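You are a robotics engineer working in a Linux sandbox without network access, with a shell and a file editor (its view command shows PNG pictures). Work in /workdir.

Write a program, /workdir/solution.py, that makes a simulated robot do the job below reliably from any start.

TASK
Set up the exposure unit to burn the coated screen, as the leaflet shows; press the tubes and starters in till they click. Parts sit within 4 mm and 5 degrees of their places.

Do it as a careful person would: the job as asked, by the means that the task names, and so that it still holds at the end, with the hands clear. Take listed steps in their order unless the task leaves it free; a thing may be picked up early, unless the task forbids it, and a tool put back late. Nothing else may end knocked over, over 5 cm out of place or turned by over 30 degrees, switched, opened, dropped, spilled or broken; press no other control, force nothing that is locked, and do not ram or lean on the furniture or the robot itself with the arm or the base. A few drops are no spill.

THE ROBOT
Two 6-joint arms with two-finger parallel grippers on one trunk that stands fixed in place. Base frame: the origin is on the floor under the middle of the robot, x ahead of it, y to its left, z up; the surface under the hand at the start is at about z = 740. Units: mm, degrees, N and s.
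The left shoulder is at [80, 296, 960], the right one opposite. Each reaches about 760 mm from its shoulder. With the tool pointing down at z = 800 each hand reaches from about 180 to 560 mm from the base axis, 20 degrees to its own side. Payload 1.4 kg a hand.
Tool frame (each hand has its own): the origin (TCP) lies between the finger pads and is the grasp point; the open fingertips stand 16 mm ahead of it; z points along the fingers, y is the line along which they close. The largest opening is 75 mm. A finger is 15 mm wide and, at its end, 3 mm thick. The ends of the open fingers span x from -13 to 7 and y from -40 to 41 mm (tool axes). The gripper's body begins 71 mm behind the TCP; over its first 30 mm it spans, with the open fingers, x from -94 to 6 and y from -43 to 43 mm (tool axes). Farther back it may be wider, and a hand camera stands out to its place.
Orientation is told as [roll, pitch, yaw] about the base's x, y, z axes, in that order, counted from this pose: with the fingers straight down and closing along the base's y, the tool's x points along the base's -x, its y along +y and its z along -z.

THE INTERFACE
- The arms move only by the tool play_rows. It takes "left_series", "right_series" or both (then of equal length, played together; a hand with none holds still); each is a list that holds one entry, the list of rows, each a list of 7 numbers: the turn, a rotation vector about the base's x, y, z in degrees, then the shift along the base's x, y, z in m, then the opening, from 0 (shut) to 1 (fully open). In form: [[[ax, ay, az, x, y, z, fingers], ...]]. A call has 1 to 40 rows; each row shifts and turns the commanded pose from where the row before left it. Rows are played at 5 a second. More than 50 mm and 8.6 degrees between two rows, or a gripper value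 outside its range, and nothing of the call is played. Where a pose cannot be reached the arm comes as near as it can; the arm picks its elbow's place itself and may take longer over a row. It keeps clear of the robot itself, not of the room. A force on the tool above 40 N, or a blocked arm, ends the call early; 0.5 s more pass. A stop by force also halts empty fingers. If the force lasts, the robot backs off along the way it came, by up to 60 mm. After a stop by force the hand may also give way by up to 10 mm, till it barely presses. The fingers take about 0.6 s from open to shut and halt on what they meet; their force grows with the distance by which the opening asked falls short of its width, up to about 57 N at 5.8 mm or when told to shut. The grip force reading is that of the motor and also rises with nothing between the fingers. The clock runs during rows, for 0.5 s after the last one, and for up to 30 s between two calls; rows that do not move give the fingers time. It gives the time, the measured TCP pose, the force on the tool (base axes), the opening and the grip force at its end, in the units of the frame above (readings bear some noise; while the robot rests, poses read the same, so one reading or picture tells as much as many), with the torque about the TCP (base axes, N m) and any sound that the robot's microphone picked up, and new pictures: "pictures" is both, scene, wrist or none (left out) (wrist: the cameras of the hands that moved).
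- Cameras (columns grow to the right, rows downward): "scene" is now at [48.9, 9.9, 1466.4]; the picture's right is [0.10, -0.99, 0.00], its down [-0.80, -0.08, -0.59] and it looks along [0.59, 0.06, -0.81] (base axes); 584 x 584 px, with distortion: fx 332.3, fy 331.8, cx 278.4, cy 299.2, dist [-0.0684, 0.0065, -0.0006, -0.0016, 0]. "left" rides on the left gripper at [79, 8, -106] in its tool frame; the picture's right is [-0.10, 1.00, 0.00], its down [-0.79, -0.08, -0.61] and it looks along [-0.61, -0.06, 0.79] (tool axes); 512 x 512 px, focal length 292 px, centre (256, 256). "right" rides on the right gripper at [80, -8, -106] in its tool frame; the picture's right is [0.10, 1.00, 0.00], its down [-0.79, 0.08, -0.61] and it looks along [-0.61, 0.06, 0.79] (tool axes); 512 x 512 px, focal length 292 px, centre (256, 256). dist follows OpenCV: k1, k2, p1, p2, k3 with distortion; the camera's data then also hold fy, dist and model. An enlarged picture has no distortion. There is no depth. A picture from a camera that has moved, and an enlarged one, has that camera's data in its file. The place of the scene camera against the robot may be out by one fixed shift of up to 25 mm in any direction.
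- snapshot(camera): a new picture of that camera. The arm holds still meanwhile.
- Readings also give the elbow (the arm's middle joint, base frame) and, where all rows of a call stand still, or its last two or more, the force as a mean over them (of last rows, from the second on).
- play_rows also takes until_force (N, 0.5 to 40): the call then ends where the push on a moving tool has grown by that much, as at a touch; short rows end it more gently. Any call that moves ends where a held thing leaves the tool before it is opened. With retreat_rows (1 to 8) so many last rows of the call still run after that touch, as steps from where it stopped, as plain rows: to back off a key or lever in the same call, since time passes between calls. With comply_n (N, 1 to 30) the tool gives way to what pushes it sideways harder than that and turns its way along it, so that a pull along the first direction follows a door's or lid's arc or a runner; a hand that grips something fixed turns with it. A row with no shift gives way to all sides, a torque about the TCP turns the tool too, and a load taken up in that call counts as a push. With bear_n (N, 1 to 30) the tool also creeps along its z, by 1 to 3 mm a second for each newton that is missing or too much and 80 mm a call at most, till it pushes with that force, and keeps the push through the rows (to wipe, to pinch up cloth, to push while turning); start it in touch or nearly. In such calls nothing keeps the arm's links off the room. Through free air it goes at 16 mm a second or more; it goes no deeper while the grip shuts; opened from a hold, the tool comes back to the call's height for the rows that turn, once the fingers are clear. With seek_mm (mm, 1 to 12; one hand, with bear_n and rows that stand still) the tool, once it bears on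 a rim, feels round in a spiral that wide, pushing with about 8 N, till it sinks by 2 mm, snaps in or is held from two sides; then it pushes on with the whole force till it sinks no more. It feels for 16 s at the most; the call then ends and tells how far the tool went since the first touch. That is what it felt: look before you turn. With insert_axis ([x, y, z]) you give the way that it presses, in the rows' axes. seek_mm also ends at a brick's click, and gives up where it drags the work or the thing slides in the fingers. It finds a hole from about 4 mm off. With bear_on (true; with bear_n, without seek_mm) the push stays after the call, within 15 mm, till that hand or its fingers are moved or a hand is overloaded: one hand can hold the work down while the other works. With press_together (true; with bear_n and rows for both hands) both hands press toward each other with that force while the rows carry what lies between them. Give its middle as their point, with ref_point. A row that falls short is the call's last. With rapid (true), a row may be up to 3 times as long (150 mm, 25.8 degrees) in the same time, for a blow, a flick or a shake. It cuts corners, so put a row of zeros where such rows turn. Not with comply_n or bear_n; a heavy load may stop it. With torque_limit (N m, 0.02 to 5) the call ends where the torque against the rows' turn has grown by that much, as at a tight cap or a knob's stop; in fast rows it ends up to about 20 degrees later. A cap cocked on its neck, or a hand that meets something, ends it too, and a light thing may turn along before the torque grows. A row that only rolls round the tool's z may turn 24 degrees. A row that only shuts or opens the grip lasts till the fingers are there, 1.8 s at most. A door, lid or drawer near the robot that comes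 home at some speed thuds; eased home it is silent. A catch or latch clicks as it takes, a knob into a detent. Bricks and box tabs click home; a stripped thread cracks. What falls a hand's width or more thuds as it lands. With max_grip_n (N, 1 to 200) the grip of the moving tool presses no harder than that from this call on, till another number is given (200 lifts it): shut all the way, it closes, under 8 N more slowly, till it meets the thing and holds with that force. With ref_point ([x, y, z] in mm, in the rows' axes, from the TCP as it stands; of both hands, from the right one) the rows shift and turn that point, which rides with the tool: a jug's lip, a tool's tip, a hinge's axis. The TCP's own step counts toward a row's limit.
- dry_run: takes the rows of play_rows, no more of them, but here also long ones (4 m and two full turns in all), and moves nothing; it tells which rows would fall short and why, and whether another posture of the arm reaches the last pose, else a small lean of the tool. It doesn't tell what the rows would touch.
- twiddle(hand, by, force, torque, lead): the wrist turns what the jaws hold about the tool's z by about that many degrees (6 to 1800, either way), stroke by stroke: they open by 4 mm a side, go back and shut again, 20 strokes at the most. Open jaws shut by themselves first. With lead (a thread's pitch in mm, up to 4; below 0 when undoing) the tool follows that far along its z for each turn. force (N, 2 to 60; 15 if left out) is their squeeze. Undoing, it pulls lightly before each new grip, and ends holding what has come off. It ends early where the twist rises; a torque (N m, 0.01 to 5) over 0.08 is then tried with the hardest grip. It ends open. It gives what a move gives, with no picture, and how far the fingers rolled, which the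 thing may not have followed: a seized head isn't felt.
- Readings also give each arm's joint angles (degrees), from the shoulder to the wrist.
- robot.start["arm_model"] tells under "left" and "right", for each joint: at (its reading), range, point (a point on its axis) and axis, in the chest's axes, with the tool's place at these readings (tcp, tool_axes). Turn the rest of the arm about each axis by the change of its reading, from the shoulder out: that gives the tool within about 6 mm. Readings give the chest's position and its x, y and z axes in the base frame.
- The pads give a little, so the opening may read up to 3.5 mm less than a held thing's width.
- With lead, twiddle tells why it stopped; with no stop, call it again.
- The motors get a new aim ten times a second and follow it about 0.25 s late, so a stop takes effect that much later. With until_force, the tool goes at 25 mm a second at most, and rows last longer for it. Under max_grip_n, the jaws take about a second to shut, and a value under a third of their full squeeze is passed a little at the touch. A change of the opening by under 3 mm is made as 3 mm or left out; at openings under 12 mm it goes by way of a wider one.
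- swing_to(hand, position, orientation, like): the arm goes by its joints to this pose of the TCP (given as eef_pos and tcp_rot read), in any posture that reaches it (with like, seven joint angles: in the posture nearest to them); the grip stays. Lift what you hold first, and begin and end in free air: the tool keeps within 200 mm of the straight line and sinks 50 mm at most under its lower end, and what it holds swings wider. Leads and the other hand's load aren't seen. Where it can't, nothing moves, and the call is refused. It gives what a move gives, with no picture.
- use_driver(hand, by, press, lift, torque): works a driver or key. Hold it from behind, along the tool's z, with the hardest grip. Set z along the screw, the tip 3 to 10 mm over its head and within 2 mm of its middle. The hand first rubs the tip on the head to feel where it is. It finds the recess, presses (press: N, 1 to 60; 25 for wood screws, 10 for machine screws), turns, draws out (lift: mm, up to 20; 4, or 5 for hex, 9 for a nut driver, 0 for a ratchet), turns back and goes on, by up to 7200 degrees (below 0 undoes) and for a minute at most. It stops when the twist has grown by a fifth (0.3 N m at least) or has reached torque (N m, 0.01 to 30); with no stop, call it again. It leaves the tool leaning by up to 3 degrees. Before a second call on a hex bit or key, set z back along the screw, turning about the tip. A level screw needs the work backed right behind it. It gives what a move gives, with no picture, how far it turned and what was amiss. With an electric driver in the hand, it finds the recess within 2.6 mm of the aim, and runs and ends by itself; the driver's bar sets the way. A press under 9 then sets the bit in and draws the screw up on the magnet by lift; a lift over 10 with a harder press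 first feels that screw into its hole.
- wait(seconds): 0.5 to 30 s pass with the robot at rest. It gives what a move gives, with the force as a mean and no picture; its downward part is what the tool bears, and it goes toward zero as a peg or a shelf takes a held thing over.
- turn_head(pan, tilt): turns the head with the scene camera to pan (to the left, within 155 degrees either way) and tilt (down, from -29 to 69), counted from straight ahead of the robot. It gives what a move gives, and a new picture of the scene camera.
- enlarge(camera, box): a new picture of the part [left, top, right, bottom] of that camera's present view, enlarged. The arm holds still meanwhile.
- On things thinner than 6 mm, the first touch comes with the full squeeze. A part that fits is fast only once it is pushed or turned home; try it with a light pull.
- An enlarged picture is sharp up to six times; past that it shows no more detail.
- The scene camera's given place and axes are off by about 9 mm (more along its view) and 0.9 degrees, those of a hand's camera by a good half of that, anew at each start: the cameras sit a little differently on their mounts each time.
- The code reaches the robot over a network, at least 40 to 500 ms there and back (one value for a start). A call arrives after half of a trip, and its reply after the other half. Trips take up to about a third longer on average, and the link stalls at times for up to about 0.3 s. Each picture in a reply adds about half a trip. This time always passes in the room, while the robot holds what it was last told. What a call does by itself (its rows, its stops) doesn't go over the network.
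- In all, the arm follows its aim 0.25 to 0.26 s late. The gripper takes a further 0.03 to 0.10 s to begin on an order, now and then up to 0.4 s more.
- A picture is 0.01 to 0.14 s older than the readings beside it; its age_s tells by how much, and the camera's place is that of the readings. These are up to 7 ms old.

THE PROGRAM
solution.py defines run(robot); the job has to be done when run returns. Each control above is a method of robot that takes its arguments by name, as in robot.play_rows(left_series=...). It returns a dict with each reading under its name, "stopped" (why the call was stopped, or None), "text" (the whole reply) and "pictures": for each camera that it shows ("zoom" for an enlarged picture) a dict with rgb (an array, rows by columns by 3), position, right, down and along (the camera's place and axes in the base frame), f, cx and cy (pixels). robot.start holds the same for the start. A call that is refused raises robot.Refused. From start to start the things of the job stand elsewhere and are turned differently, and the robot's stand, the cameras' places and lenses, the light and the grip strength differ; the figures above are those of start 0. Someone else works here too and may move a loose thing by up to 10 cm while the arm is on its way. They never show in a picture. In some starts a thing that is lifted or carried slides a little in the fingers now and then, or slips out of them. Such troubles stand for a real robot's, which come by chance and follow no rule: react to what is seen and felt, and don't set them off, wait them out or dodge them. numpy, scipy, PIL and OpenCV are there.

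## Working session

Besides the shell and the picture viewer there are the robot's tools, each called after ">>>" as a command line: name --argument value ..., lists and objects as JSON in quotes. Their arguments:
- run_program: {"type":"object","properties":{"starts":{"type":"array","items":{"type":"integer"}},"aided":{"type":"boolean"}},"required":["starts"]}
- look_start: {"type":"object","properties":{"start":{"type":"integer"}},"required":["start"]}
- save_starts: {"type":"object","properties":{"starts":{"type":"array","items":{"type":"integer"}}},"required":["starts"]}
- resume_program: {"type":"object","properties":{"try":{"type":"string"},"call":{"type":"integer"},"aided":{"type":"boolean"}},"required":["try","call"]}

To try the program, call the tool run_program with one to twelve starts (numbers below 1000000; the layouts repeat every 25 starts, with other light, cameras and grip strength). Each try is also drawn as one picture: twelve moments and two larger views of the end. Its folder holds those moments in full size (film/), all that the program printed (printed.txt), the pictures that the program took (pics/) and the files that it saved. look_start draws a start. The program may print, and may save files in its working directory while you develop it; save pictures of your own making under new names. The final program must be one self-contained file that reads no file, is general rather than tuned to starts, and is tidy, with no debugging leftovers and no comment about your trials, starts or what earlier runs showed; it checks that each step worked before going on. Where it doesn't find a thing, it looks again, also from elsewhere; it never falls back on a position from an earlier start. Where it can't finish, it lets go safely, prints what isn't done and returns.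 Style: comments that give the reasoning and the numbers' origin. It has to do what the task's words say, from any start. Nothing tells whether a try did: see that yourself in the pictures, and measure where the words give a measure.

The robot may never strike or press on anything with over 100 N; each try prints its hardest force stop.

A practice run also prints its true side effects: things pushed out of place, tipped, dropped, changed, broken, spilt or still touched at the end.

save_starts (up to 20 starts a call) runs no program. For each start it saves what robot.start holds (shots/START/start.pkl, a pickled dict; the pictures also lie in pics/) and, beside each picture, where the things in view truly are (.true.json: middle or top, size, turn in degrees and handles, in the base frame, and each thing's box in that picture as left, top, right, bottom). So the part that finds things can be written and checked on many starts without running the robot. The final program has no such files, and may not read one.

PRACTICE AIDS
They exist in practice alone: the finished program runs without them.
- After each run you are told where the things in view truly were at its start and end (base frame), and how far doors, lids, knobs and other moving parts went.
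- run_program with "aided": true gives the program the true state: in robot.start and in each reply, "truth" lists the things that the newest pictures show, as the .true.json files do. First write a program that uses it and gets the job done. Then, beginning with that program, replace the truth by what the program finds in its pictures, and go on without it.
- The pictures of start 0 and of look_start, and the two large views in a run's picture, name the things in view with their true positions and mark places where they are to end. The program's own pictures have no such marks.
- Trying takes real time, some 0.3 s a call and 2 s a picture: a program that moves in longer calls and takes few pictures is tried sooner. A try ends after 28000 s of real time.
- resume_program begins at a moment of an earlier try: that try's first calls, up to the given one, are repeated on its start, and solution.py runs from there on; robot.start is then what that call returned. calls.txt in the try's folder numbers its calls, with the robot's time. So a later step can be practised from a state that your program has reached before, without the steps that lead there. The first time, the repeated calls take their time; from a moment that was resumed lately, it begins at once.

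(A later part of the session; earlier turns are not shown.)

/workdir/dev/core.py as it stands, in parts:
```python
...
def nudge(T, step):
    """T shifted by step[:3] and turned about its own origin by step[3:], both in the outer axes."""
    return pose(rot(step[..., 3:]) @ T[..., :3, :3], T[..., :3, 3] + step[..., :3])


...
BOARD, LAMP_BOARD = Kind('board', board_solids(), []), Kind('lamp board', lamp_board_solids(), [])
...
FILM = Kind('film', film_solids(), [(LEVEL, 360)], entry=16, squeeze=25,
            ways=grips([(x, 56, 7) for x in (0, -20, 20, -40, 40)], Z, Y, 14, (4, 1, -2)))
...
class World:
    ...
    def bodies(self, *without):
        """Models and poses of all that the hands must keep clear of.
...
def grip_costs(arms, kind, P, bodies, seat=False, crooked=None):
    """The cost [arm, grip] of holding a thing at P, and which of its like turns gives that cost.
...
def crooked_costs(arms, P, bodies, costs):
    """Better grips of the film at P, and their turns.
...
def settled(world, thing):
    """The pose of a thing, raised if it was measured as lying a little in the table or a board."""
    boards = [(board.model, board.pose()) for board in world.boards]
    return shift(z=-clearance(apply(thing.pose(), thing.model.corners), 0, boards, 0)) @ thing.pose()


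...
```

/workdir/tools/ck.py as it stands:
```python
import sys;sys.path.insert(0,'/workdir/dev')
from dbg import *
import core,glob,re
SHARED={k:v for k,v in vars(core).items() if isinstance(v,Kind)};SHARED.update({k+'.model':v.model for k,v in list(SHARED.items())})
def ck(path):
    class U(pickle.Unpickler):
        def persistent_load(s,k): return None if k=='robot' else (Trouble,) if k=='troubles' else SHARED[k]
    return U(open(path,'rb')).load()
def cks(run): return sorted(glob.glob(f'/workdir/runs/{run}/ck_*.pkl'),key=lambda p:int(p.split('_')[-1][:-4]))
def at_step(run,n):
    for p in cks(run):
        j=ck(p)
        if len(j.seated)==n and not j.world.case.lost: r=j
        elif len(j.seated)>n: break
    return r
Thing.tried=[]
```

```bash
cd /workdir && sed -n 1,83p src/30_shapes.py | grep -A12 -E "def (film|lamp_board|board)_solids" ; cat > /tmp/t.py <<'EOF'
import sys;sys.path.insert(0,'/workdir/tools')
from ck import *
j=ck('/workdir/runs/052_start111/ck_445.pkl');w=j.world;th=[t for t in w.parts if t.kind is FILM][0];P0=settled(w,th);b=w.bodies(th)
flat=[(BOARD.model if m is LAMP_BOARD.model else m,T) for m,T in b]
for yaw in (0,11,-11,25):
    o=[]
    for dx in (0,-10,-20,-30,-45):
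        P=nudge(P0,np.array([dx,0,0,0,0,yaw]));r=[]
        for bb in (b,flat,[]):
            c=grip_costs(w.arms,FILM,P,bb)[0];c,t=crooked_costs(w.arms,P,bb,c);r.append('%.0f/%d'%(c.min(),t.ravel()[c.argmin()]))
        o.append('%d: '%dx+' '.join(r))
    print(yaw,*o,sep=' | ')
EOF
python /tmp/t.py; for r in 048_start86 048_start15; do grep -B12 "fingers missed" runs/$r/log.txt | grep -E " w |>> grip" | head -8 | sed 's/  */ /g' | cut -c1-140 | tail -3; done
```

```text
def film_solids():
    return ([(block(-60, 60, -63, 49, 0, .6), 'film'), (block(-55, 55, 49, 63, 0, 12.6), 'orange'),
             (lathe([(11.25, .6), (11.25, .65)], 0, 2), 'black')]
            + mirrored([(lathe([(3.7, 12.6), (3.7, 12.65)], 35, 56, 16), 'hole')], X))


def screen_solids():
    return ([(block(-59, 59, -39, 39, 0, 1.4), 'purple')] + mirrored([(block(-75, 75, 39, 55, 0, 20), 'beech', 1)], Y)
            + mirrored([(block(59, 75, -39, 39, 0, 20), 'beech', 1)], X))


def pad_solids():
    foam = np.r_[block(-55.7, 55.7, -35.7, 35.7, 0, 0), block(-57.5, 57.5, -37.5, 37.5, 2, 20.3)]
--
def board_solids():
    return [(block(-150, 150, -170, 170, 0, 9), 'board')]


def lamp_board_solids():
    cradle = [(block(-4, 4, -12, 12, 9, 13), 'cradle')] + mirrored([(block(-4, 4, 9, 12, 13, 21), 'cradle')], Y)
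    return board_solids() + [solid for x in (-115, -11) for y in (-142, -94, -46) for solid in placed(cradle, shift(x, y))]


0 | 0: inf/0 inf/0 inf/0 | -10: inf/0 inf/0 inf/0 | -20: 12/-35 12/-35 12/-35 | -30: 8/-35 8/-35 8/-35 | -45: 7/-35 7/-35 7/-35
11 | 0: inf/0 inf/0 inf/0 | -10: inf/0 inf/0 inf/0 | -20: inf/0 inf/0 inf/0 | -30: inf/0 inf/0 inf/0 | -45: inf/0 10/50 10/-50
-11 | 0: 9/-35 9/-35 9/-35 | -10: 7/-35 7/-35 7/-35 | -20: 7/-35 7/-35 7/-35 | -30: 6/-35 6/-35 6/-35 | -45: 6/-35 6/-35 6/-35
25 | 0: inf/0 inf/0 inf/0 | -10: inf/0 inf/0 inf/0 | -20: 12/50 12/50 10/35 | -30: 8/35 8/35 8/35 | -45: 7/50 7/35 6/35
 r c454 t762 at [ 662.9 -260.1 767.2] lag [ 2. -0.3 -4.4] [ 0. 1. -0.9 -0.2 -0.2 -0.1] sp26 F [-2. -0. 1.] w 59.8
 r c455 t763 at [ 666.7 -258.6 762.4] lag [ 0.3 -0.4 -4.3] [-0.1 0.6 -0.1 -0.4 0.2 -0.1] sp23 F [-4. -0. 0.] w 59.8
 r c456 t768 at [ 674.7 -256.4 770. ] lag [ -7.7 -2.6 -11.9] [-0.2 0.8 0.3 0.9 -0.1 0.1] sp23 F [ 2. -0. 1.] w 0.3
 r c503 t768 at [ 659.6 -285.2 777.6] lag [-2.7 1.5 -4. ] [ 0.3 -0.4 1.6 -1.3 -0.5 -0.3] sp44 F [-1. -0. 2.] w 58.9
 r c504 t769 at [ 661.5 -285.4 773.9] lag [-2.4 1.7 -4.9] [ 0.2 0. 1. -0.9 -0.1 -0.4] sp43 F [-3. -1. 1.] w 58.9
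 r c505 t774 at [ 668.6 -284.2 781.6] lag [ -9.5 0.5 -12.6] [ 0.2 -0. 2.3 -0.6 -0.6 -0.1] sp41 F [-4. -0. 2.] w 0.0
```

```bash
cd /workdir && wc -l src/*.py && ls runs | tail -15 && cat src/70_world.py
```

```text
     8 src/00_head.py
   125 src/10_geometry.py
    97 src/20_model.py
   130 src/30_shapes.py
    85 src/35_kinds.py
   224 src/40_vision.py
   111 src/50_finding.py
   281 src/60_robot.py
   240 src/70_world.py
   309 src/80_planning.py
   336 src/90_job.py
  1946 total
050_start22
051_start111
051_start122
051_start40
051_start41
051_start42
051_start43
051_start44
051_start45
051_start46
051_start47
051_start48
051_start49
052_start111
052_start40
# ------------------------------------------------------------------------------------------------
# The world as the robot knows it, and the looks that keep it up to date.
# ------------------------------------------------------------------------------------------------

REGION = (200, 900, -720, 720)  # x and y of the table, as far as the arms reach and a little more
MAYBE = .4  # the least score of a fit in the very place where a thing is expected


def sure(model):
    """The score that chance does not reach. True fits get 0.6 to 0.95, but 0.5 for the case under its glass."""
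    return .45 if model.radius > 120 else .55


def near_box(points, reach, low, high):
    """Which of the points (3, n) are within their reach of a box."""
    i = np.flatnonzero(points[2] - reach < high[2])
    for k in range(3):
        i = i[np.abs(points[k, i] - (low[k] + high[k]) / 2) < reach[i] + (high[k] - low[k]) / 2]
    return i


def clearance(points, room, bodies, limit=20):
    """The least distance, up to the limit, from each set of points (..., k, 3) to the table and the bodies."""
    flat, room = np.ascontiguousarray(points.reshape(-1, 3).T), np.broadcast_to(room, points.shape[:-1]).ravel()
    free = np.minimum(flat[2] - TABLE, room + limit)
    low, high = flat.min(1, initial=1e4) - 70, flat.max(1, initial=-1e4) + 70
    for model, T in bodies:
        corners = apply(T, model.corners)
        if (corners.max(0) > low).all() and (corners.min(0) < high).all():
            near = near_box(flat, free.clip(0), corners.min(0), corners.max(0))
            local, nearest = T[:3, :3].T @ (flat[:, near] - T[:3, 3:]), free[near]
            for (planes, _, _), box in zip(model.solids if len(near) else (), model.boxes):
                i = near_box(local, nearest.clip(0), *box)
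                nearest[i] = np.minimum(nearest[i], (planes[:, :3] @ local[:, i] + planes[:, 3:]).max(0))
            free[near] = nearest
    return (free - room).reshape(points.shape[:-1]).min(-1)


class World:
    def __init__(self, robot):
        self.belief = Belief()
        self.head = Head(robot, self.belief)
        self.arms = [Arm(robot, self.belief, name) for name in ('left', 'right')]
        self.case, self.leaflet = Thing(self.belief, CASE), Thing(self.belief, LEAFLET)
        self.boards = [Thing(self.belief, BOARD), Thing(self.belief, LAMP_BOARD)]
        self.parts = [Thing(self.belief, kind) for kind, count in PARTS.items() for _ in range(count)]
        self.edge, self.random = REGION[0], np.random.default_rng(0)

    def things(self, *without):
        """All that has been found and not been lost since."""
        return [thing for thing in (self.case, self.leaflet, *self.boards, *self.parts) if thing.known() and thing not in without]

    def lost(self):
        return [thing for thing in (self.case, *self.parts) if thing.lost]

    def bodies(self, *without):
        """Models and poses of all that the hands must keep clear of.

        That includes what is too far out to be looked at: a wall may stand from 300 mm beyond the
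        middle of the left board, and laundry lies beyond the right one and the parts around it.
        """
        bodies = [(thing.model, thing.pose()) for thing in self.things(*without)] + [(DECK, LEVEL)]
        if not self.boards[0].lost:
            left, right = (board.pose()[1, 3] for board in self.boards)
            right = min([right - 270] + [thing.pose()[1, 3] - 55 for thing in self.things() if not thing.carrier])
            bodies += [(WALL, shift(y=left + 300)), (LAUNDRY, shift(y=right))]
        return bodies

    def around(self, eye, view, thing):
        """What may hide the thing or lie behind it, in the camera's frame. Boards are wood like the table."""
        to_camera = inv(eye.camera(view))
        bodies = [(other.model, other.pose()) for other in self.things(thing, *self.boards)]
        bodies += [(hand_model(round(arm.width)), arm.pose()) for arm in self.arms]
        return [(model, to_camera @ T) for model, T in bodies]

    def expect(self, eye, view, thing):
        return self.belief.expect(lambda x: inv(eye.correction(x) @ view.given) @ thing.pose(x))

    def learn(self, eye, view, thing, fit):
        """The filter trusts a fit only as far as the model is true (0.15 mm) and edges are sharp (half a pixel)."""
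        M, slopes = self.expect(eye, view, thing)
        distance = norm(M[:3, 3])
        error = np.hypot(.15, .5 * distance / view.f)
        noise = spread([error] * 3, [np.degrees(1.5 * error / thing.model.radius)] * 3)
        noise[:3, :3] += np.outer(M[:3, 3], M[:3, 3]) * (error / thing.model.radius) ** 2
        measured = slopes, noise, fit.info, fit.pull + fit.info @ gap(fit.M, M)
        if self.belief.surprise(*measured) > 20:  # more than the robot's errors explain, so the thing has moved
            if fit.score < sure(thing.model):
                return False
            thing.doubt(thing.freedom())
        self.belief.learn(*measured)
        return True

    def look(self, eye, *things):
        """Measure things in one picture, and tell for each whether it was seen.

        Only the last one may have moved. The others are what it goes into, and it often hides them
        so far that a wide search would slide them along the one edge that is left.
        """
        view = eye.picture(np.vstack([apply(thing.pose(), thing.model.corners) for thing in things]), 15)
        return [self.measure(eye, view, thing, thing is things[-1]) for thing in things]

    def measure(self, eye, view, thing, wide):
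        """Fit a thing where it should be and, unless that is plainly right, where it may have got to."""
        M, slopes = self.expect(eye, view, thing)
        cov = 2 * slopes @ self.belief.P @ slopes.T + spread([.7] * 6)
        others = self.around(eye, view, thing)
        fit = locate(view, thing.model, M, cov, others)
        if wide and fit.score < .8:
            wider = locate(view, thing.model, M, cov + turned(thing.freedom(), eye.camera()[:3, :3].T), others)
            if wider.score > max(fit.score + .03, sure(thing.model)):
                fit = wider
        if fit.score < (sure(thing.model) if np.trace(cov[:2, :2]) > 50 else MAYBE) or fit.count < 25:  # chance needs room
            return False
        return self.learn(eye, view, thing, fit)

    def calibrate_camera(self, arm):
        """Find where the hand's camera sits on the tool, from the fingertips in its picture."""
        view = arm.picture(apply(arm.pose(), block(-25, 7, -45, 45, -28, TIP)), 10)
        M, slopes = self.belief.expect(lambda x: inv(arm.correction(x) @ view.given) @ arm.pose(x))
        model = fingertips(round(arm.width, 1))
        fit = locate(view, model, M, 2 * slopes @ self.belief.P @ slopes.T)
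        if fit.score > sure(model):
            self.belief.learn(slopes, spread(.3, .3, .5, .3, .3, .3), fit.info, fit.pull + fit.info @ gap(fit.M, M))

    def overview(self, pan, tilt):
        """An overhead view of the table, from the scene camera's picture and eight enlargements."""
        views = [self.head.face(pan, tilt)]
        xs, ys = np.linspace(*REGION[:2], 3), np.linspace(*REGION[2:], 5)
        for x, y in itertools.product(range(2), range(4)):
            views.append(self.head.picture(block(*xs[x:x + 2], *ys[y:y + 2], TABLE, TABLE + 1), 15))
        return overhead(views, self.head.camera(), REGION)

    def survey(self, eye, top):
        """Search an overhead view for all that is not yet found or has been lost."""
        for effort in (1, 2):
            self.find(eye, top, CASE, effort)
        if self.case.lost:
            return
        if self.leaflet.lost and eye is self.head:
            M = white_leaflet(top, self.uncovered(eye, top), inv(eye.camera(top)) @ self.case.pose())
            if M is not None:
                self.pin(eye, top, self.leaflet, M)
        for kind in PARTS:
            if kind is TUBE and self.boards[0].lost:
                self.find_boards(eye, top)
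            for effort in (1, 2, 3):
                self.find(eye, top, kind, effort)

    def laden_case(self):
        """The model of the case together with all that has been put in."""
        things = [self.case] + [part for part in self.parts if isinstance(part.carrier, Thing)]
        return Model([solid for thing in things for solid in placed(thing.model.source, inv(self.case.pose()) @ thing.pose())])

    def find(self, eye, top, kind, effort):
        """Search for the lost things of one kind; those not found stay lost.

        Effort 1 is for things that lie level, on the table or 9 mm higher on a board; 2 for those that
        lean across a board's edge, small ones by 25 degrees; 3 for what has fallen into or on the case.
        """
        fixed, fallen = kind is CASE, effort == 3
        lost = [thing for thing in self.lost() if thing.kind is kind and (thing.lifted or not fallen)]
        if not lost:
            return
        model = self.laden_case() if fixed and self.case.base is not None else kind.model
        height, depth, lean = ((0, .1, .05) if fixed else (25 if kind.clicks else 70, 20, 20) if fallen
                               else (7, 5, 550 / model.radius))
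        tilts = np.r_[[LEVEL], turn(Y, (-lean, lean)), turn(X, (-lean, lean))][:(1, 5 - 2 * kind.round, 5)[effort - 1]]
        rests = shift(z=TABLE + height) @ yawed(kind.rests, np.clip(1100 / model.radius, 4, 20), tilts)
        camera, possible = eye.camera(top), self.on_case if fallen else self.on_table
        candidates = (M for M in scan(top, model, rests, [(BACKDROP, LEVEL)] * fallen) if possible(kind, camera, M))
        candidates = list(itertools.islice(candidates, 3 + 2 * len(lost) + 7 * fallen))
        if kind in (CASE, GLASS):  # little tells their backs from their fronts
            candidates += [M @ HALF_TURN[1] for M in candidates[:2]]
        cov = effort * spread(5, 5, 10, lean / 3 + 1, lean / 3 + 1, 5)

        def fit_in(view, M):
            fit = locate(view, model, inv(view.given) @ top.given @ M, turned(cov, eye.camera(view)[:3, :3].T),
                         self.around(eye, view, None), 2 if effort == 1 else 8)
            whole = len(view.samples(model, fit.M, (), 5)[0]) + 1
            fit.score *= min(1, 2 * fit.count / whole)  # what is mostly hidden fits too easily
            return fit

        for fit, rest in sorted(((fit_in(top, M), camera @ M) for M in candidates), key=lambda entry: -entry[0].score):
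            if not lost or fit.score < MAYBE or not possible(kind, eye.camera(top), fit.M):
                continue
            view = eye.picture(apply(eye.camera(top) @ fit.M, model.corners), 12)
            fit = fit_in(view, fit.M)
            if fit.score > (.72 if effort == 1 else sure(model)):  # a poorer fit may be that of a thing that leans
                thing = lost.pop()
                thing.put(nudge(rest, gap(eye.camera(view) @ fit.M, rest) * LEVEL_STEP),
                          spread(100, 100, depth, lean / 2, lean / 2, 20))
                self.learn(eye, view, thing, fit)
                if not fixed:  # from afar, a small flaw of the model looks like a large change of distance
                    thing.doubt(spread(3, 3, 5, 2, 2, 1) * (1 + 3 * fallen))

    def on_table(self, kind, camera, M):
        """Whether a thing seen at M would be on the table, not in another's place and not on the leaflet."""
        T = camera @ M
        for other in self.things(self.leaflet, *self.boards):
            local = apply(inv(other.pose()) @ T, kind.core)
            if ((local > other.model.corners.min(0) - 10 * Z) & (local < other.model.corners.max(0))).all(1).any():
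                return False
        rays = unit(apply(inv(camera), T[:3, 3] + block(-20, 20, -20, 20, 0, 0)))  # even its rim passes for a tube
        paper = [] if self.leaflet.lost else [(self.leaflet.model, inv(camera) @ self.leaflet.pose())]
        return T[0, 3] > self.edge - 10 and np.isinf(cast(paper, rays)[0]).all()

    def on_case(self, kind, camera, M):
        """Whether a thing seen at M would be at the case, and is not one of its kind that is known to be there."""
        rays = unit(apply(M, kind.core))
        for other in self.things():
            if other.kind is kind and np.isfinite(cast([(kind.model, inv(camera) @ other.pose())], rays)[0]).mean() > .5:
                return False
        return (np.abs((inv(self.case.pose()) @ camera @ M)[:2, 3]) < np.add((114, 90), kind.model.radius)).all()

    def uncovered(self, eye, top):
        """A map of an overhead view: 0 where known things are, and 1 elsewhere."""
        free = np.ones(top.rgb.shape[:2], np.uint8)
        for thing in self.things():
            pixels = top.pixel(apply(inv(eye.camera(top)) @ thing.pose(), thing.model.corners))
            cv2.fillConvexPoly(free, cv2.convexHull(np.int32(pixels)), 0)
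        return free

    def find_boards(self, eye, top):
        """Find the boards, and from them the table's edge, which is 215 mm before their middles."""
        for board, M in zip(self.boards, grained_boards(top, self.uncovered(eye, top))):
            fit = locate(top, board.model, M, spread(6, 6, 3, .3, .3, 1.5), self.around(eye, top, board), 6)
            self.pin(eye, top, board, fit.M)
        self.edge = np.mean([board.pose()[0, 3] for board in self.boards]) - 215

    def pin(self, eye, top, thing, M):
        """Put a roughly modelled thing on the table by its direction and yaw alone.

        That tells nothing about the camera, but lets the thing move along when the camera is corrected.
        """
        T, ray = eye.camera(top) @ M, unit(M[:3, 3])
        thing.put(shift(*T[:2, 3], TABLE) @ turn(Z, heading(T[:3, 0])), spread(300, 300, .1, .05, .05, 30))
        info = block_diag(np.eye(3) - np.outer(ray, ray), spread(0, 0, 1))
        expected, slopes = self.expect(eye, top, thing)
        self.belief.learn(slopes, spread(3, 3, 3, 1, 1, 1), info, info @ gap(M, expected))
```

```bash
cd /workdir && cat src/80_planning.py
```

```text
# ------------------------------------------------------------------------------------------------
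# Planning: which arm takes a thing by which grip, where it is put down on the way to be gripped
# anew, and how high the hand travels.
# ------------------------------------------------------------------------------------------------

HOVER = 50  # mm between a grip or a seat and the place from which the hand looks and closes in
LIFT = 22  # mm that a thing is lifted straight up before it is carried, and held over its guides
GAPE, CROOKED_GAPE = 10, 46  # how much wider than a thing the fingers open for it
RAKE = 40  # mm that a thing beyond all grips is drawn nearer at a time
REGRIP = 4  # the cost of putting a thing down on the way; a plain, easy move costs about 2
LENS = np.array([79, 0, -106])  # where a hand's camera is on the tool
FAIR = 3  # a seat that costs more needs the arm well stretched and the hand leaning by some 30 degrees


def backed(T, distance):
    """The tool drawn back between its own axis and the vertical, in the plane of its pads."""
    x, z = T[..., :3, 0], T[..., :3, 2]
    return pose(p=distance * unit(unit(x * x[..., 2:] + z * z[..., 2:]) - z)) @ T


def strain(arm, T):
    """The cost of poses near a joint's stop or the arm's full stretch; infinite beyond them."""
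    angles, spare = arm.angles_for(T)
    margin = np.minimum(angles - LOWEST, HIGHEST - angles).min(-1)
    margin = np.minimum(margin, 75 + arm.side * angles[..., 0])  # farther across it would meet the other arm
    rear = T[..., :3, :] @ (105, 0, -119, 1)  # the corner of the hand's camera, which must keep off the robot's stand
    free = (margin > 2) & (spare > 7) & ((rear[..., 0] > 178) | (rear[..., 2] > 908))
    return np.where(free, 2 * np.exp(-margin.clip(0) / 6) + 8 * np.exp(-spare.clip(0) / 12), np.inf)


def grip_costs(arms, kind, P, bodies, seat=False, crooked=None):
    """The cost [arm, grip] of holding a thing at P, and which of its like turns gives that cost.

    Without bodies only level ground is minded, which is much quicker. `crooked` turns the grips.
    At a seat, the hand's camera should look from above, for it cannot judge distance as finely.
    """
    tools = P @ kind.alike @ (kind.grips if crooked is None else crooked @ kind.grips)[:, None]
    lean = angle_between(tools[..., :3, 2], -Z)
    g, s = np.nonzero(lean < 66)
    T = tools[g, s]
    cost = (1 + seat) * np.array([strain(arm, T) for arm in arms]) + (lean[g, s] / 40) ** 2 + kind.costs[g] / 2
    cost += seat * (angle_between(T[:, :3, :3] @ LENS, Z) / 72) ** 12
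    if kind.round and bodies and not seat:  # a wall of the case may hide so small a thing altogether
        cost += 5 * (clearance(apply(T, np.outer(np.linspace(.15, .8, 9), LENS)), 0, bodies, 1) < 0)
    ground = apply(P, kind.model.corners)[:, 2].min()
    for width in np.unique(kind.widths):
        i = np.flatnonzero(np.isfinite(cost).any(0) & (kind.widths[g] == width))
        apart, shut = hand_points(width + (GAPE if crooked is None else CROOKED_GAPE)), hand_points(width)
        free = (T[i, 2, :3] @ apart[0].T + T[i, 2, 3:] - apart[1]).min(1) - ground
        for (points, room), near in () if bodies is None else ((apart, bodies + [(kind.model, P)]), (shut, bodies)):
            clear = free > -2
            free[clear] = np.minimum(free[clear], clearance(apply(T[i[clear]], points), room, near, 4.5))
        # The soft arm can brush past something by 2 mm, but only if there is no other way.
        cost[:, i] += np.where(free > .5, 4 * np.exp(-free.clip(0, 4.5) / 2), np.where(free > -2, 20 - 2 * free, np.inf))
    for arm, row in zip(arms, cost):
        i = np.isfinite(row)
        row[i] += .3 * (strain(arm, backed(T[i], HOVER)) + strain(arm, shift(z=LIFT + seat * kind.entry) @ T[i]))
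    table = np.full((len(arms), *lean.shape), np.inf, np.float32)
    table[:, g, s] = cost
    return table.min(2), table.argmin(2)


def swivel(grip, degrees):
    """A turn of a thing about the upright line through the fingertips of a grip."""
    tips = pose(p=grip[..., :3, 3] + TIP * grip[..., :3, 2])
    return tips @ turn(Z, degrees) @ inv(tips)


def crooked_costs(arms, P, bodies, costs):
    """Better grips of the film at P, and their turns.

    Its bar often lies far off and across the arm, where the hand cannot lean along it to reach.
    But the film is so light that fingers which come down crooked swing it round as they close.
    They meet the bar up to 25 mm to either side, so near its ends one of them would slip off, and
    if they also lean far, their edges are ramps that ride over it.
    """
    twists, sheet = np.zeros(costs.shape), FILM.filling[FILM.filling[:, 2] == 0] + 5 * Z
    aside, lean = np.abs(apply(FILM.grips, [TIP * Z])[:, 0, 0]), angle_between(FILM.grips[:, :3, 2], -Z)
    for twist in (-50, -35, -20, 20, 35, 50):
        cost = grip_costs(arms, FILM, P, bodies, crooked=swivel(FILM.grips, twist))[0] + 1 + abs(twist) / 25
        cost[:, (aside > 30) | (lean + abs(twist) > 92)] = np.inf
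        for g in np.flatnonzero((cost < costs).any(0)):
            swept = apply(P @ swivel(FILM.grips[g], np.linspace(0, twist, 9)[1:]), sheet)
            cost[:, g] += 0 if clearance(swept, 0, bodies, 5).min() > 3 else np.inf
        twists[cost < costs] = twist
        costs = np.minimum(cost, costs)
    return costs, twists


class Ground:
    """A map, at 2 mm a cell, of how far each place on the table is from what lies there."""

    def __init__(self, world, thing):
        def distance(things):
            free = np.ones((500, 750), np.uint8)
            for corners in things:
                cv2.fillConvexPoly(free, cv2.convexHull(np.stack(self.cell(corners)[::-1], -1)), 0)
            return 2 * (cv2.distanceTransform(free, cv2.DIST_L2, 5) - cv2.distanceTransform(1 - free, cv2.DIST_L2, 5))

        self.edge = world.edge
        self.boards = distance(apply(board.pose(), board.model.corners) for board in world.boards)
        cradles = [apply(board.pose(), points) for board in world.boards for *_, points in board.model.solids[1:]]
        self.free = distance([apply(T, model.corners) for model, T in world.bodies(thing, *world.boards)]
                             + cradles + [block(0, world.edge + 5, -750, 750, 0, 0)])

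    @staticmethod
    def cell(points):
        return np.int32(np.clip(points[..., 0] / 2, 0, 499)), np.int32(np.clip(points[..., 1] / 2 + 375, 0, 749))

    def spots(self, kind, rests):
        """Poses in which a thing would lie level and clear of others: well on a board, or off both."""
        grid = np.stack(np.meshgrid(np.arange(240, 701, 20), np.arange(-560, 561, 20), TABLE), -1).reshape(-1, 3)
        inside = -self.boards[self.cell(grid)]
        poses = pose(p=grid + np.outer(inside > 0, 9 * Z))[:, None] @ rests
        cells = self.cell(apply(poses, kind.filling))
        level = (inside[:, None] > 35) | (self.boards[cells].min(-1) > 18)
        safe = grid[:, :1] > self.edge + 70 * kind.round  # it may roll a little
        return poses[level & safe & (self.free[cells].min(-1) > 20)]


class Leg:
    """One move of a thing. hold and approach are the tool's pose on it, after and before the fingers close."""

    def __init__(self, arm, thing, grip, hold, twist, target, last, cost):
        self.arm, self.thing, self.grip, self.hold, self.width = arm, thing, grip, hold, thing.kind.widths[grip]
        self.approach, self.opening = swivel(hold, twist) @ hold, self.width + (CROOKED_GAPE if twist else GAPE)
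        self.target, self.last, self.cost = target, last, cost
        # To put a round thing on the table its grip is known well enough, and seen end on it would be misjudged.
        self.delicate = last or not thing.kind.round
        self.origin, self.returns = None, 0  # where the thing was taken from, and the tries to put it back there
        self.unladen = None  # the arm's lag before it took the load


def settled(world, thing):
    """The pose of a thing, raised if it was measured as lying a little in the table or a board."""
    boards = [(board.model, board.pose()) for board in world.boards]
    return shift(z=-clearance(apply(thing.pose(), thing.model.corners), 0, boards, 0)) @ thing.pose()


def plan(world, thing, goal):
    """The first leg of the cheapest way to the goal, by way of up to two places on the table."""
    kind, bodies = thing.kind, world.bodies(thing)

    def weigh(P, bodies):
        return [table.ravel() for table in grip_costs(world.arms, kind, P, bodies, P is goal)]

    places = [settled(world, thing), goal]
    costs, turns = (list(column) for column in zip(*(weigh(P, bodies) for P in places)))
    twists = np.zeros(len(costs[0]))
    if kind is FILM:
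        costs[0], twists = (table.ravel() for table in crooked_costs(world.arms, places[0], bodies, costs[0].reshape(2, -1)))
    for grip in thing.tried:  # what has failed is not simply done again, nor what is within 12 mm and 30 degrees of it
        unlike = norm(gap(kind.grips, kind.grips[grip]) / np.repeat((12, 30), 3), axis=1)
        costs[0] = costs[0] + np.tile(3 * np.exp(-unlike ** 2), 2)
    route, total = [], (costs[0] + costs[1]).min()
    if total > REGRIP + 3 and np.isfinite(costs[0]).any() and np.isfinite(costs[1]).any():
        ground = Ground(world, thing)
        for rest in kind.rests:
            for P in world.random.permutation(ground.spots(kind, yawed([rest], 30)))[:240 // len(kind.rests)]:
                for column, entry in zip((places, costs, turns), (P, *weigh(P, None))):
                    column.append(entry)
        costs, checked = np.array(costs, np.float32), {0, 1}
        legs = np.array([(costs + row).min(1) for row in costs]) + REGRIP * (1 - np.eye(len(costs)))
        while True:  # check the places on the best route against all bodies, until it has no unchecked ones
            totals = legs[0][:, None] + np.where(np.eye(len(legs)), 0, legs) + legs[1] - REGRIP
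            totals[:2], totals[:, :2] = np.inf, np.inf
            stops = np.unravel_index(totals.argmin(), totals.shape)
            if totals[stops] >= total:
                break
            if checked.issuperset(stops):
                route, total = stops, totals[stops]
                break
            for k in set(stops) - checked:
                checked.add(k)
                costs[k], turns[k] = weigh(places[k], bodies)
                legs[k] = legs[:, k] = (costs + costs[k]).min(1) + REGRIP
    if not np.isfinite(total):
        return None
    stop = route[0] if len(route) else 1
    best = (costs[0] + costs[stop]).argmin()
    arm, grip = divmod(best, len(kind.grips))
    before, after = (kind.alike[turns[k][best]] for k in (0, stop))
    return Leg(world.arms[arm], thing, grip, before @ kind.grips[grip], twists[best],
               places[stop] @ after @ inv(before), stop == 1, total)


def plan_rake(world, thing):
    """An arm, a pose on a far thing in which its shut fingers can bear on that, and their way to draw it nearer; or None.

    Leaning out flat side down, they get some 60 mm farther than any grip. Their backs have little
    hold, so they are best set behind something higher, or else well out on a level top.
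    """
    P, (points, room) = shift(z=50) @ settled(world, thing), hand_points(0)  # raised, to tell it from the table
    arm = min(world.arms, key=lambda arm: norm(P[:3, 3] - shoulder(arm.side)))
    reach = (P[:3, 3] - shoulder(arm.side)) * (1, 1, 0)
    out, axis = unit(reach), P[:3, 2] * (1, 1, 0) * thing.kind.round
    if abs(axis @ out) > .6:  # along its axis a round thing does not roll out from under the fingers
        out = unit(axis * (axis @ out))
    tips = pose(p=P[:3, 3] + 60 * Z + np.outer(np.arange(-thing.model.radius - 24, thing.model.radius + 24, 2), out))
    leans = turn(Z, heading(out) + np.array([-20, 0, 20]))[:, None] @ turn(Y, (-25, -35, -45, -55, -62))
    T = tips[:, None] @ (leans.reshape(-1, 1, 4, 4) @ DOWN @ turn(Z, (-90, 90)) @ shift(z=-TIP)).reshape(-1, 4, 4)
    for _ in range(20):  # down until they touch
        T[..., 2, 3] -= clearance(apply(T, points), 0, [(thing.model, P)])
    heights = sliding_window_view(apply(T, [TIP * Z])[..., 0, 2], 15, 0)  # from 24 mm nearer to 4 mm farther
    T, rises = shift(z=-50) @ T[12:-2], heights - heights[..., 12:13]
    cost = strain(arm, T) + (angle_between(T[..., :3, 2], -Z) / 40) ** 2
    cost += (rises[..., 8] < 2) * (2 + (rises[..., :12] < -1).sum(-1) / 2)
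    cost[(rises[..., 8] < -1) | (heights[..., -1] < TABLE + 30)] = np.inf
    for way in (0, RAKE / 2, RAKE):
        cost[clearance(apply(T, points) - way * out, room, world.bodies(thing)) < -.5] = np.inf
    if norm(reach) < 550 or np.isinf(cost).all():  # nearer than that, it is not the distance that is amiss
        return None
    return arm, inv(thing.pose()) @ T.reshape(-1, 4, 4)[cost.argmin()], np.r_[-RAKE * out, 0, 0, 0]


def seats(C):
    """The kind and pose of each part in the finished unit, with the case at C."""
    poses = {CASE: C}
    for kind, below, local in STEPS:
        poses[kind] = poses[below] @ local
        yield kind, poses[kind]


def hardest_seat(world, C, limit=np.inf):
    """The cost of the hardest seat with the case at C; it gives up as soon as that is over the limit."""
    bodies, worst = world.bodies(world.case, *world.parts) + [(CASE.model, C)], 0
    for kind, P in seats(C):
        if worst < limit:
            worst = max(worst, grip_costs(world.arms, kind, P, bodies, True)[0].min())
        bodies.append((kind.model, P))
    return worst


def rehearse(world, C):
    """The cost of each part's way with the case at C. Round ones always find room to be gripped anew."""
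    world, costs = copy.copy(world), []
    world.case, world.parts = world.case.imagined(C), [part for part in world.parts if not part.lost]
    waiting = list(world.parts)
    for kind, P in seats(C):
        for part in [part for part in waiting if part.kind is kind][:1]:
            if kind.round:
                costs.append(grip_costs(world.arms, kind, settled(world, part), world.bodies(part))[0].min())
            else:
                costs.append(leg.cost if (leg := plan(world, part, P)) else np.inf)
            waiting.remove(part)
            world.parts[world.parts.index(part)] = part.imagined(P)
    return np.minimum(costs, 200)


def plan_drag(world):
    """A drag of the case that makes the job easier by more than it costs, or None."""
    C, ground, bodies = world.case.pose(), Ground(world, world.case), world.bodies(world.case)
    hardest, ways = hardest_seat(world, C), rehearse(world, C)
    if hardest < FAIR and (ways < 30).all():
        return None
    best, leg, first = hardest + ways.sum() / 10 - 1, None, grip_costs(world.arms, CASE, C, bodies)[0]
    for yaw in (0, -12, 12, -25, 25):  # for each turn the place with the easiest seats, at 1 for 200 mm of way
        least, choice = 20, None
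        for x, y in itertools.product(range(-20, 181, 20), (0, -20, 20, -40, 40)):
            step = np.array([-x, y, 0, 0, 0, yaw])
            cells = ground.cell(apply(nudge(C, np.linspace(0, step, 8)), CASE.filling))
            room = np.minimum(ground.free[cells], ground.boards[cells]).min(1)
            if step.any() and room[1:].min() > min(room[0] - 3, 12):
                target, effort = nudge(C, step), norm(step * (1, 2, 1, 1, 1, 2)) / 200
                cost = effort + hardest_seat(world, target, least - effort)
                if cost < least and (grips := first + grip_costs(world.arms, CASE, target, bodies)[0]).min() < 20:
                    least, choice = cost, (target, *np.unravel_index(grips.argmin(), grips.shape))
        if choice and (total := least + rehearse(world, choice[0]).sum() / 10) < best:
            target, arm, grip = choice
            best, leg = total, Leg(world.arms[arm], world.case, grip, CASE.grips[grip], 0, target, True, least)
    return leg


def travel(world, arm, angles):
    """Move an arm by its joints, raised on the way as far as is needed to keep 20 mm off everything."""
    if arm.astray:
        arm.unwind()
    points, room = hand_points(round(arm.opening if arm.held is None else arm.width))
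    if arm.held is not None:
        load = apply(inv(arm.pose()) @ arm.held.pose(), arm.held.kind.filling)
        points, room = np.r_[points, load], np.r_[room, .02 * norm(load, axis=1)]
    bodies, paths = world.bodies(arm.held), []
    for rise in (0, 4, 8, 13, 20, 30, 45):  # degrees of the upper arm, some 8 mm each; the wrist keeps the hand's pitch
        # Leaning back farther than when parked, it would bring the wrist over the shoulder, where the arm locks.
        raised = [end + np.clip(end[1] - arm.parked[1], 0, rise) * np.array([0, -1, 0, 1, 0, 0]) for end in (arm.angles, angles)]
        corners = np.array([arm.angles, *np.clip(raised, LOWEST + 2, HIGHEST - 2), angles])
        path = np.vstack([np.linspace(a, b, int((np.abs(b - a) / (3, 3, 3, 5, 5, 7)).max()) + 2)[1:]
                          for a, b in zip(corners, corners[1:]) if (a != b).any()] + [angles])
        free = clearance(apply(arm.pose(angles=np.r_[[arm.angles], path]), points), room, bodies)
        paths.append((min(free[1:].min() - min(free[0], free[-1]) + 1, 0), -rise, path))
        if paths[-1][0] == 0:
            break
    arm.follow(max(paths, key=lambda entry: entry[:2])[2])


def outlooks(world, arms, point, distance):
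    """Arms and tool poses that have a point that far ahead: the easiest, and the easiest from another side."""
    T = (shift(*point) @ turn(Z, np.arange(0, 360, 20))[:, None] @ turn(Y, np.arange(-60, 61, 15)) @ DOWN
         @ shift(z=-distance)).reshape(-1, 4, 4)
    T, (points, room) = np.r_[T, T @ shift(z=-80)], hand_points(75)
    cost = np.array([strain(arm, T) for arm in arms]) + (angle_between(T[:, :3, 2], -Z) / 40) ** 2
    cost[:, len(T) // 2:] += 12  # from farther back only where the arm does not get near enough
    cost[:, clearance(apply(T, points), room, world.bodies(), 40) < 30] = np.inf
    found = []
    while len(found) < 2 and np.isfinite(cost).any():
        arm, k = np.unravel_index(cost.argmin(), cost.shape)
        found.append((arms[arm], T[k]))
        cost[:, angle_between(T[:, :3, 1], T[k, :3, 1]) < 70] += 5
    return found
```

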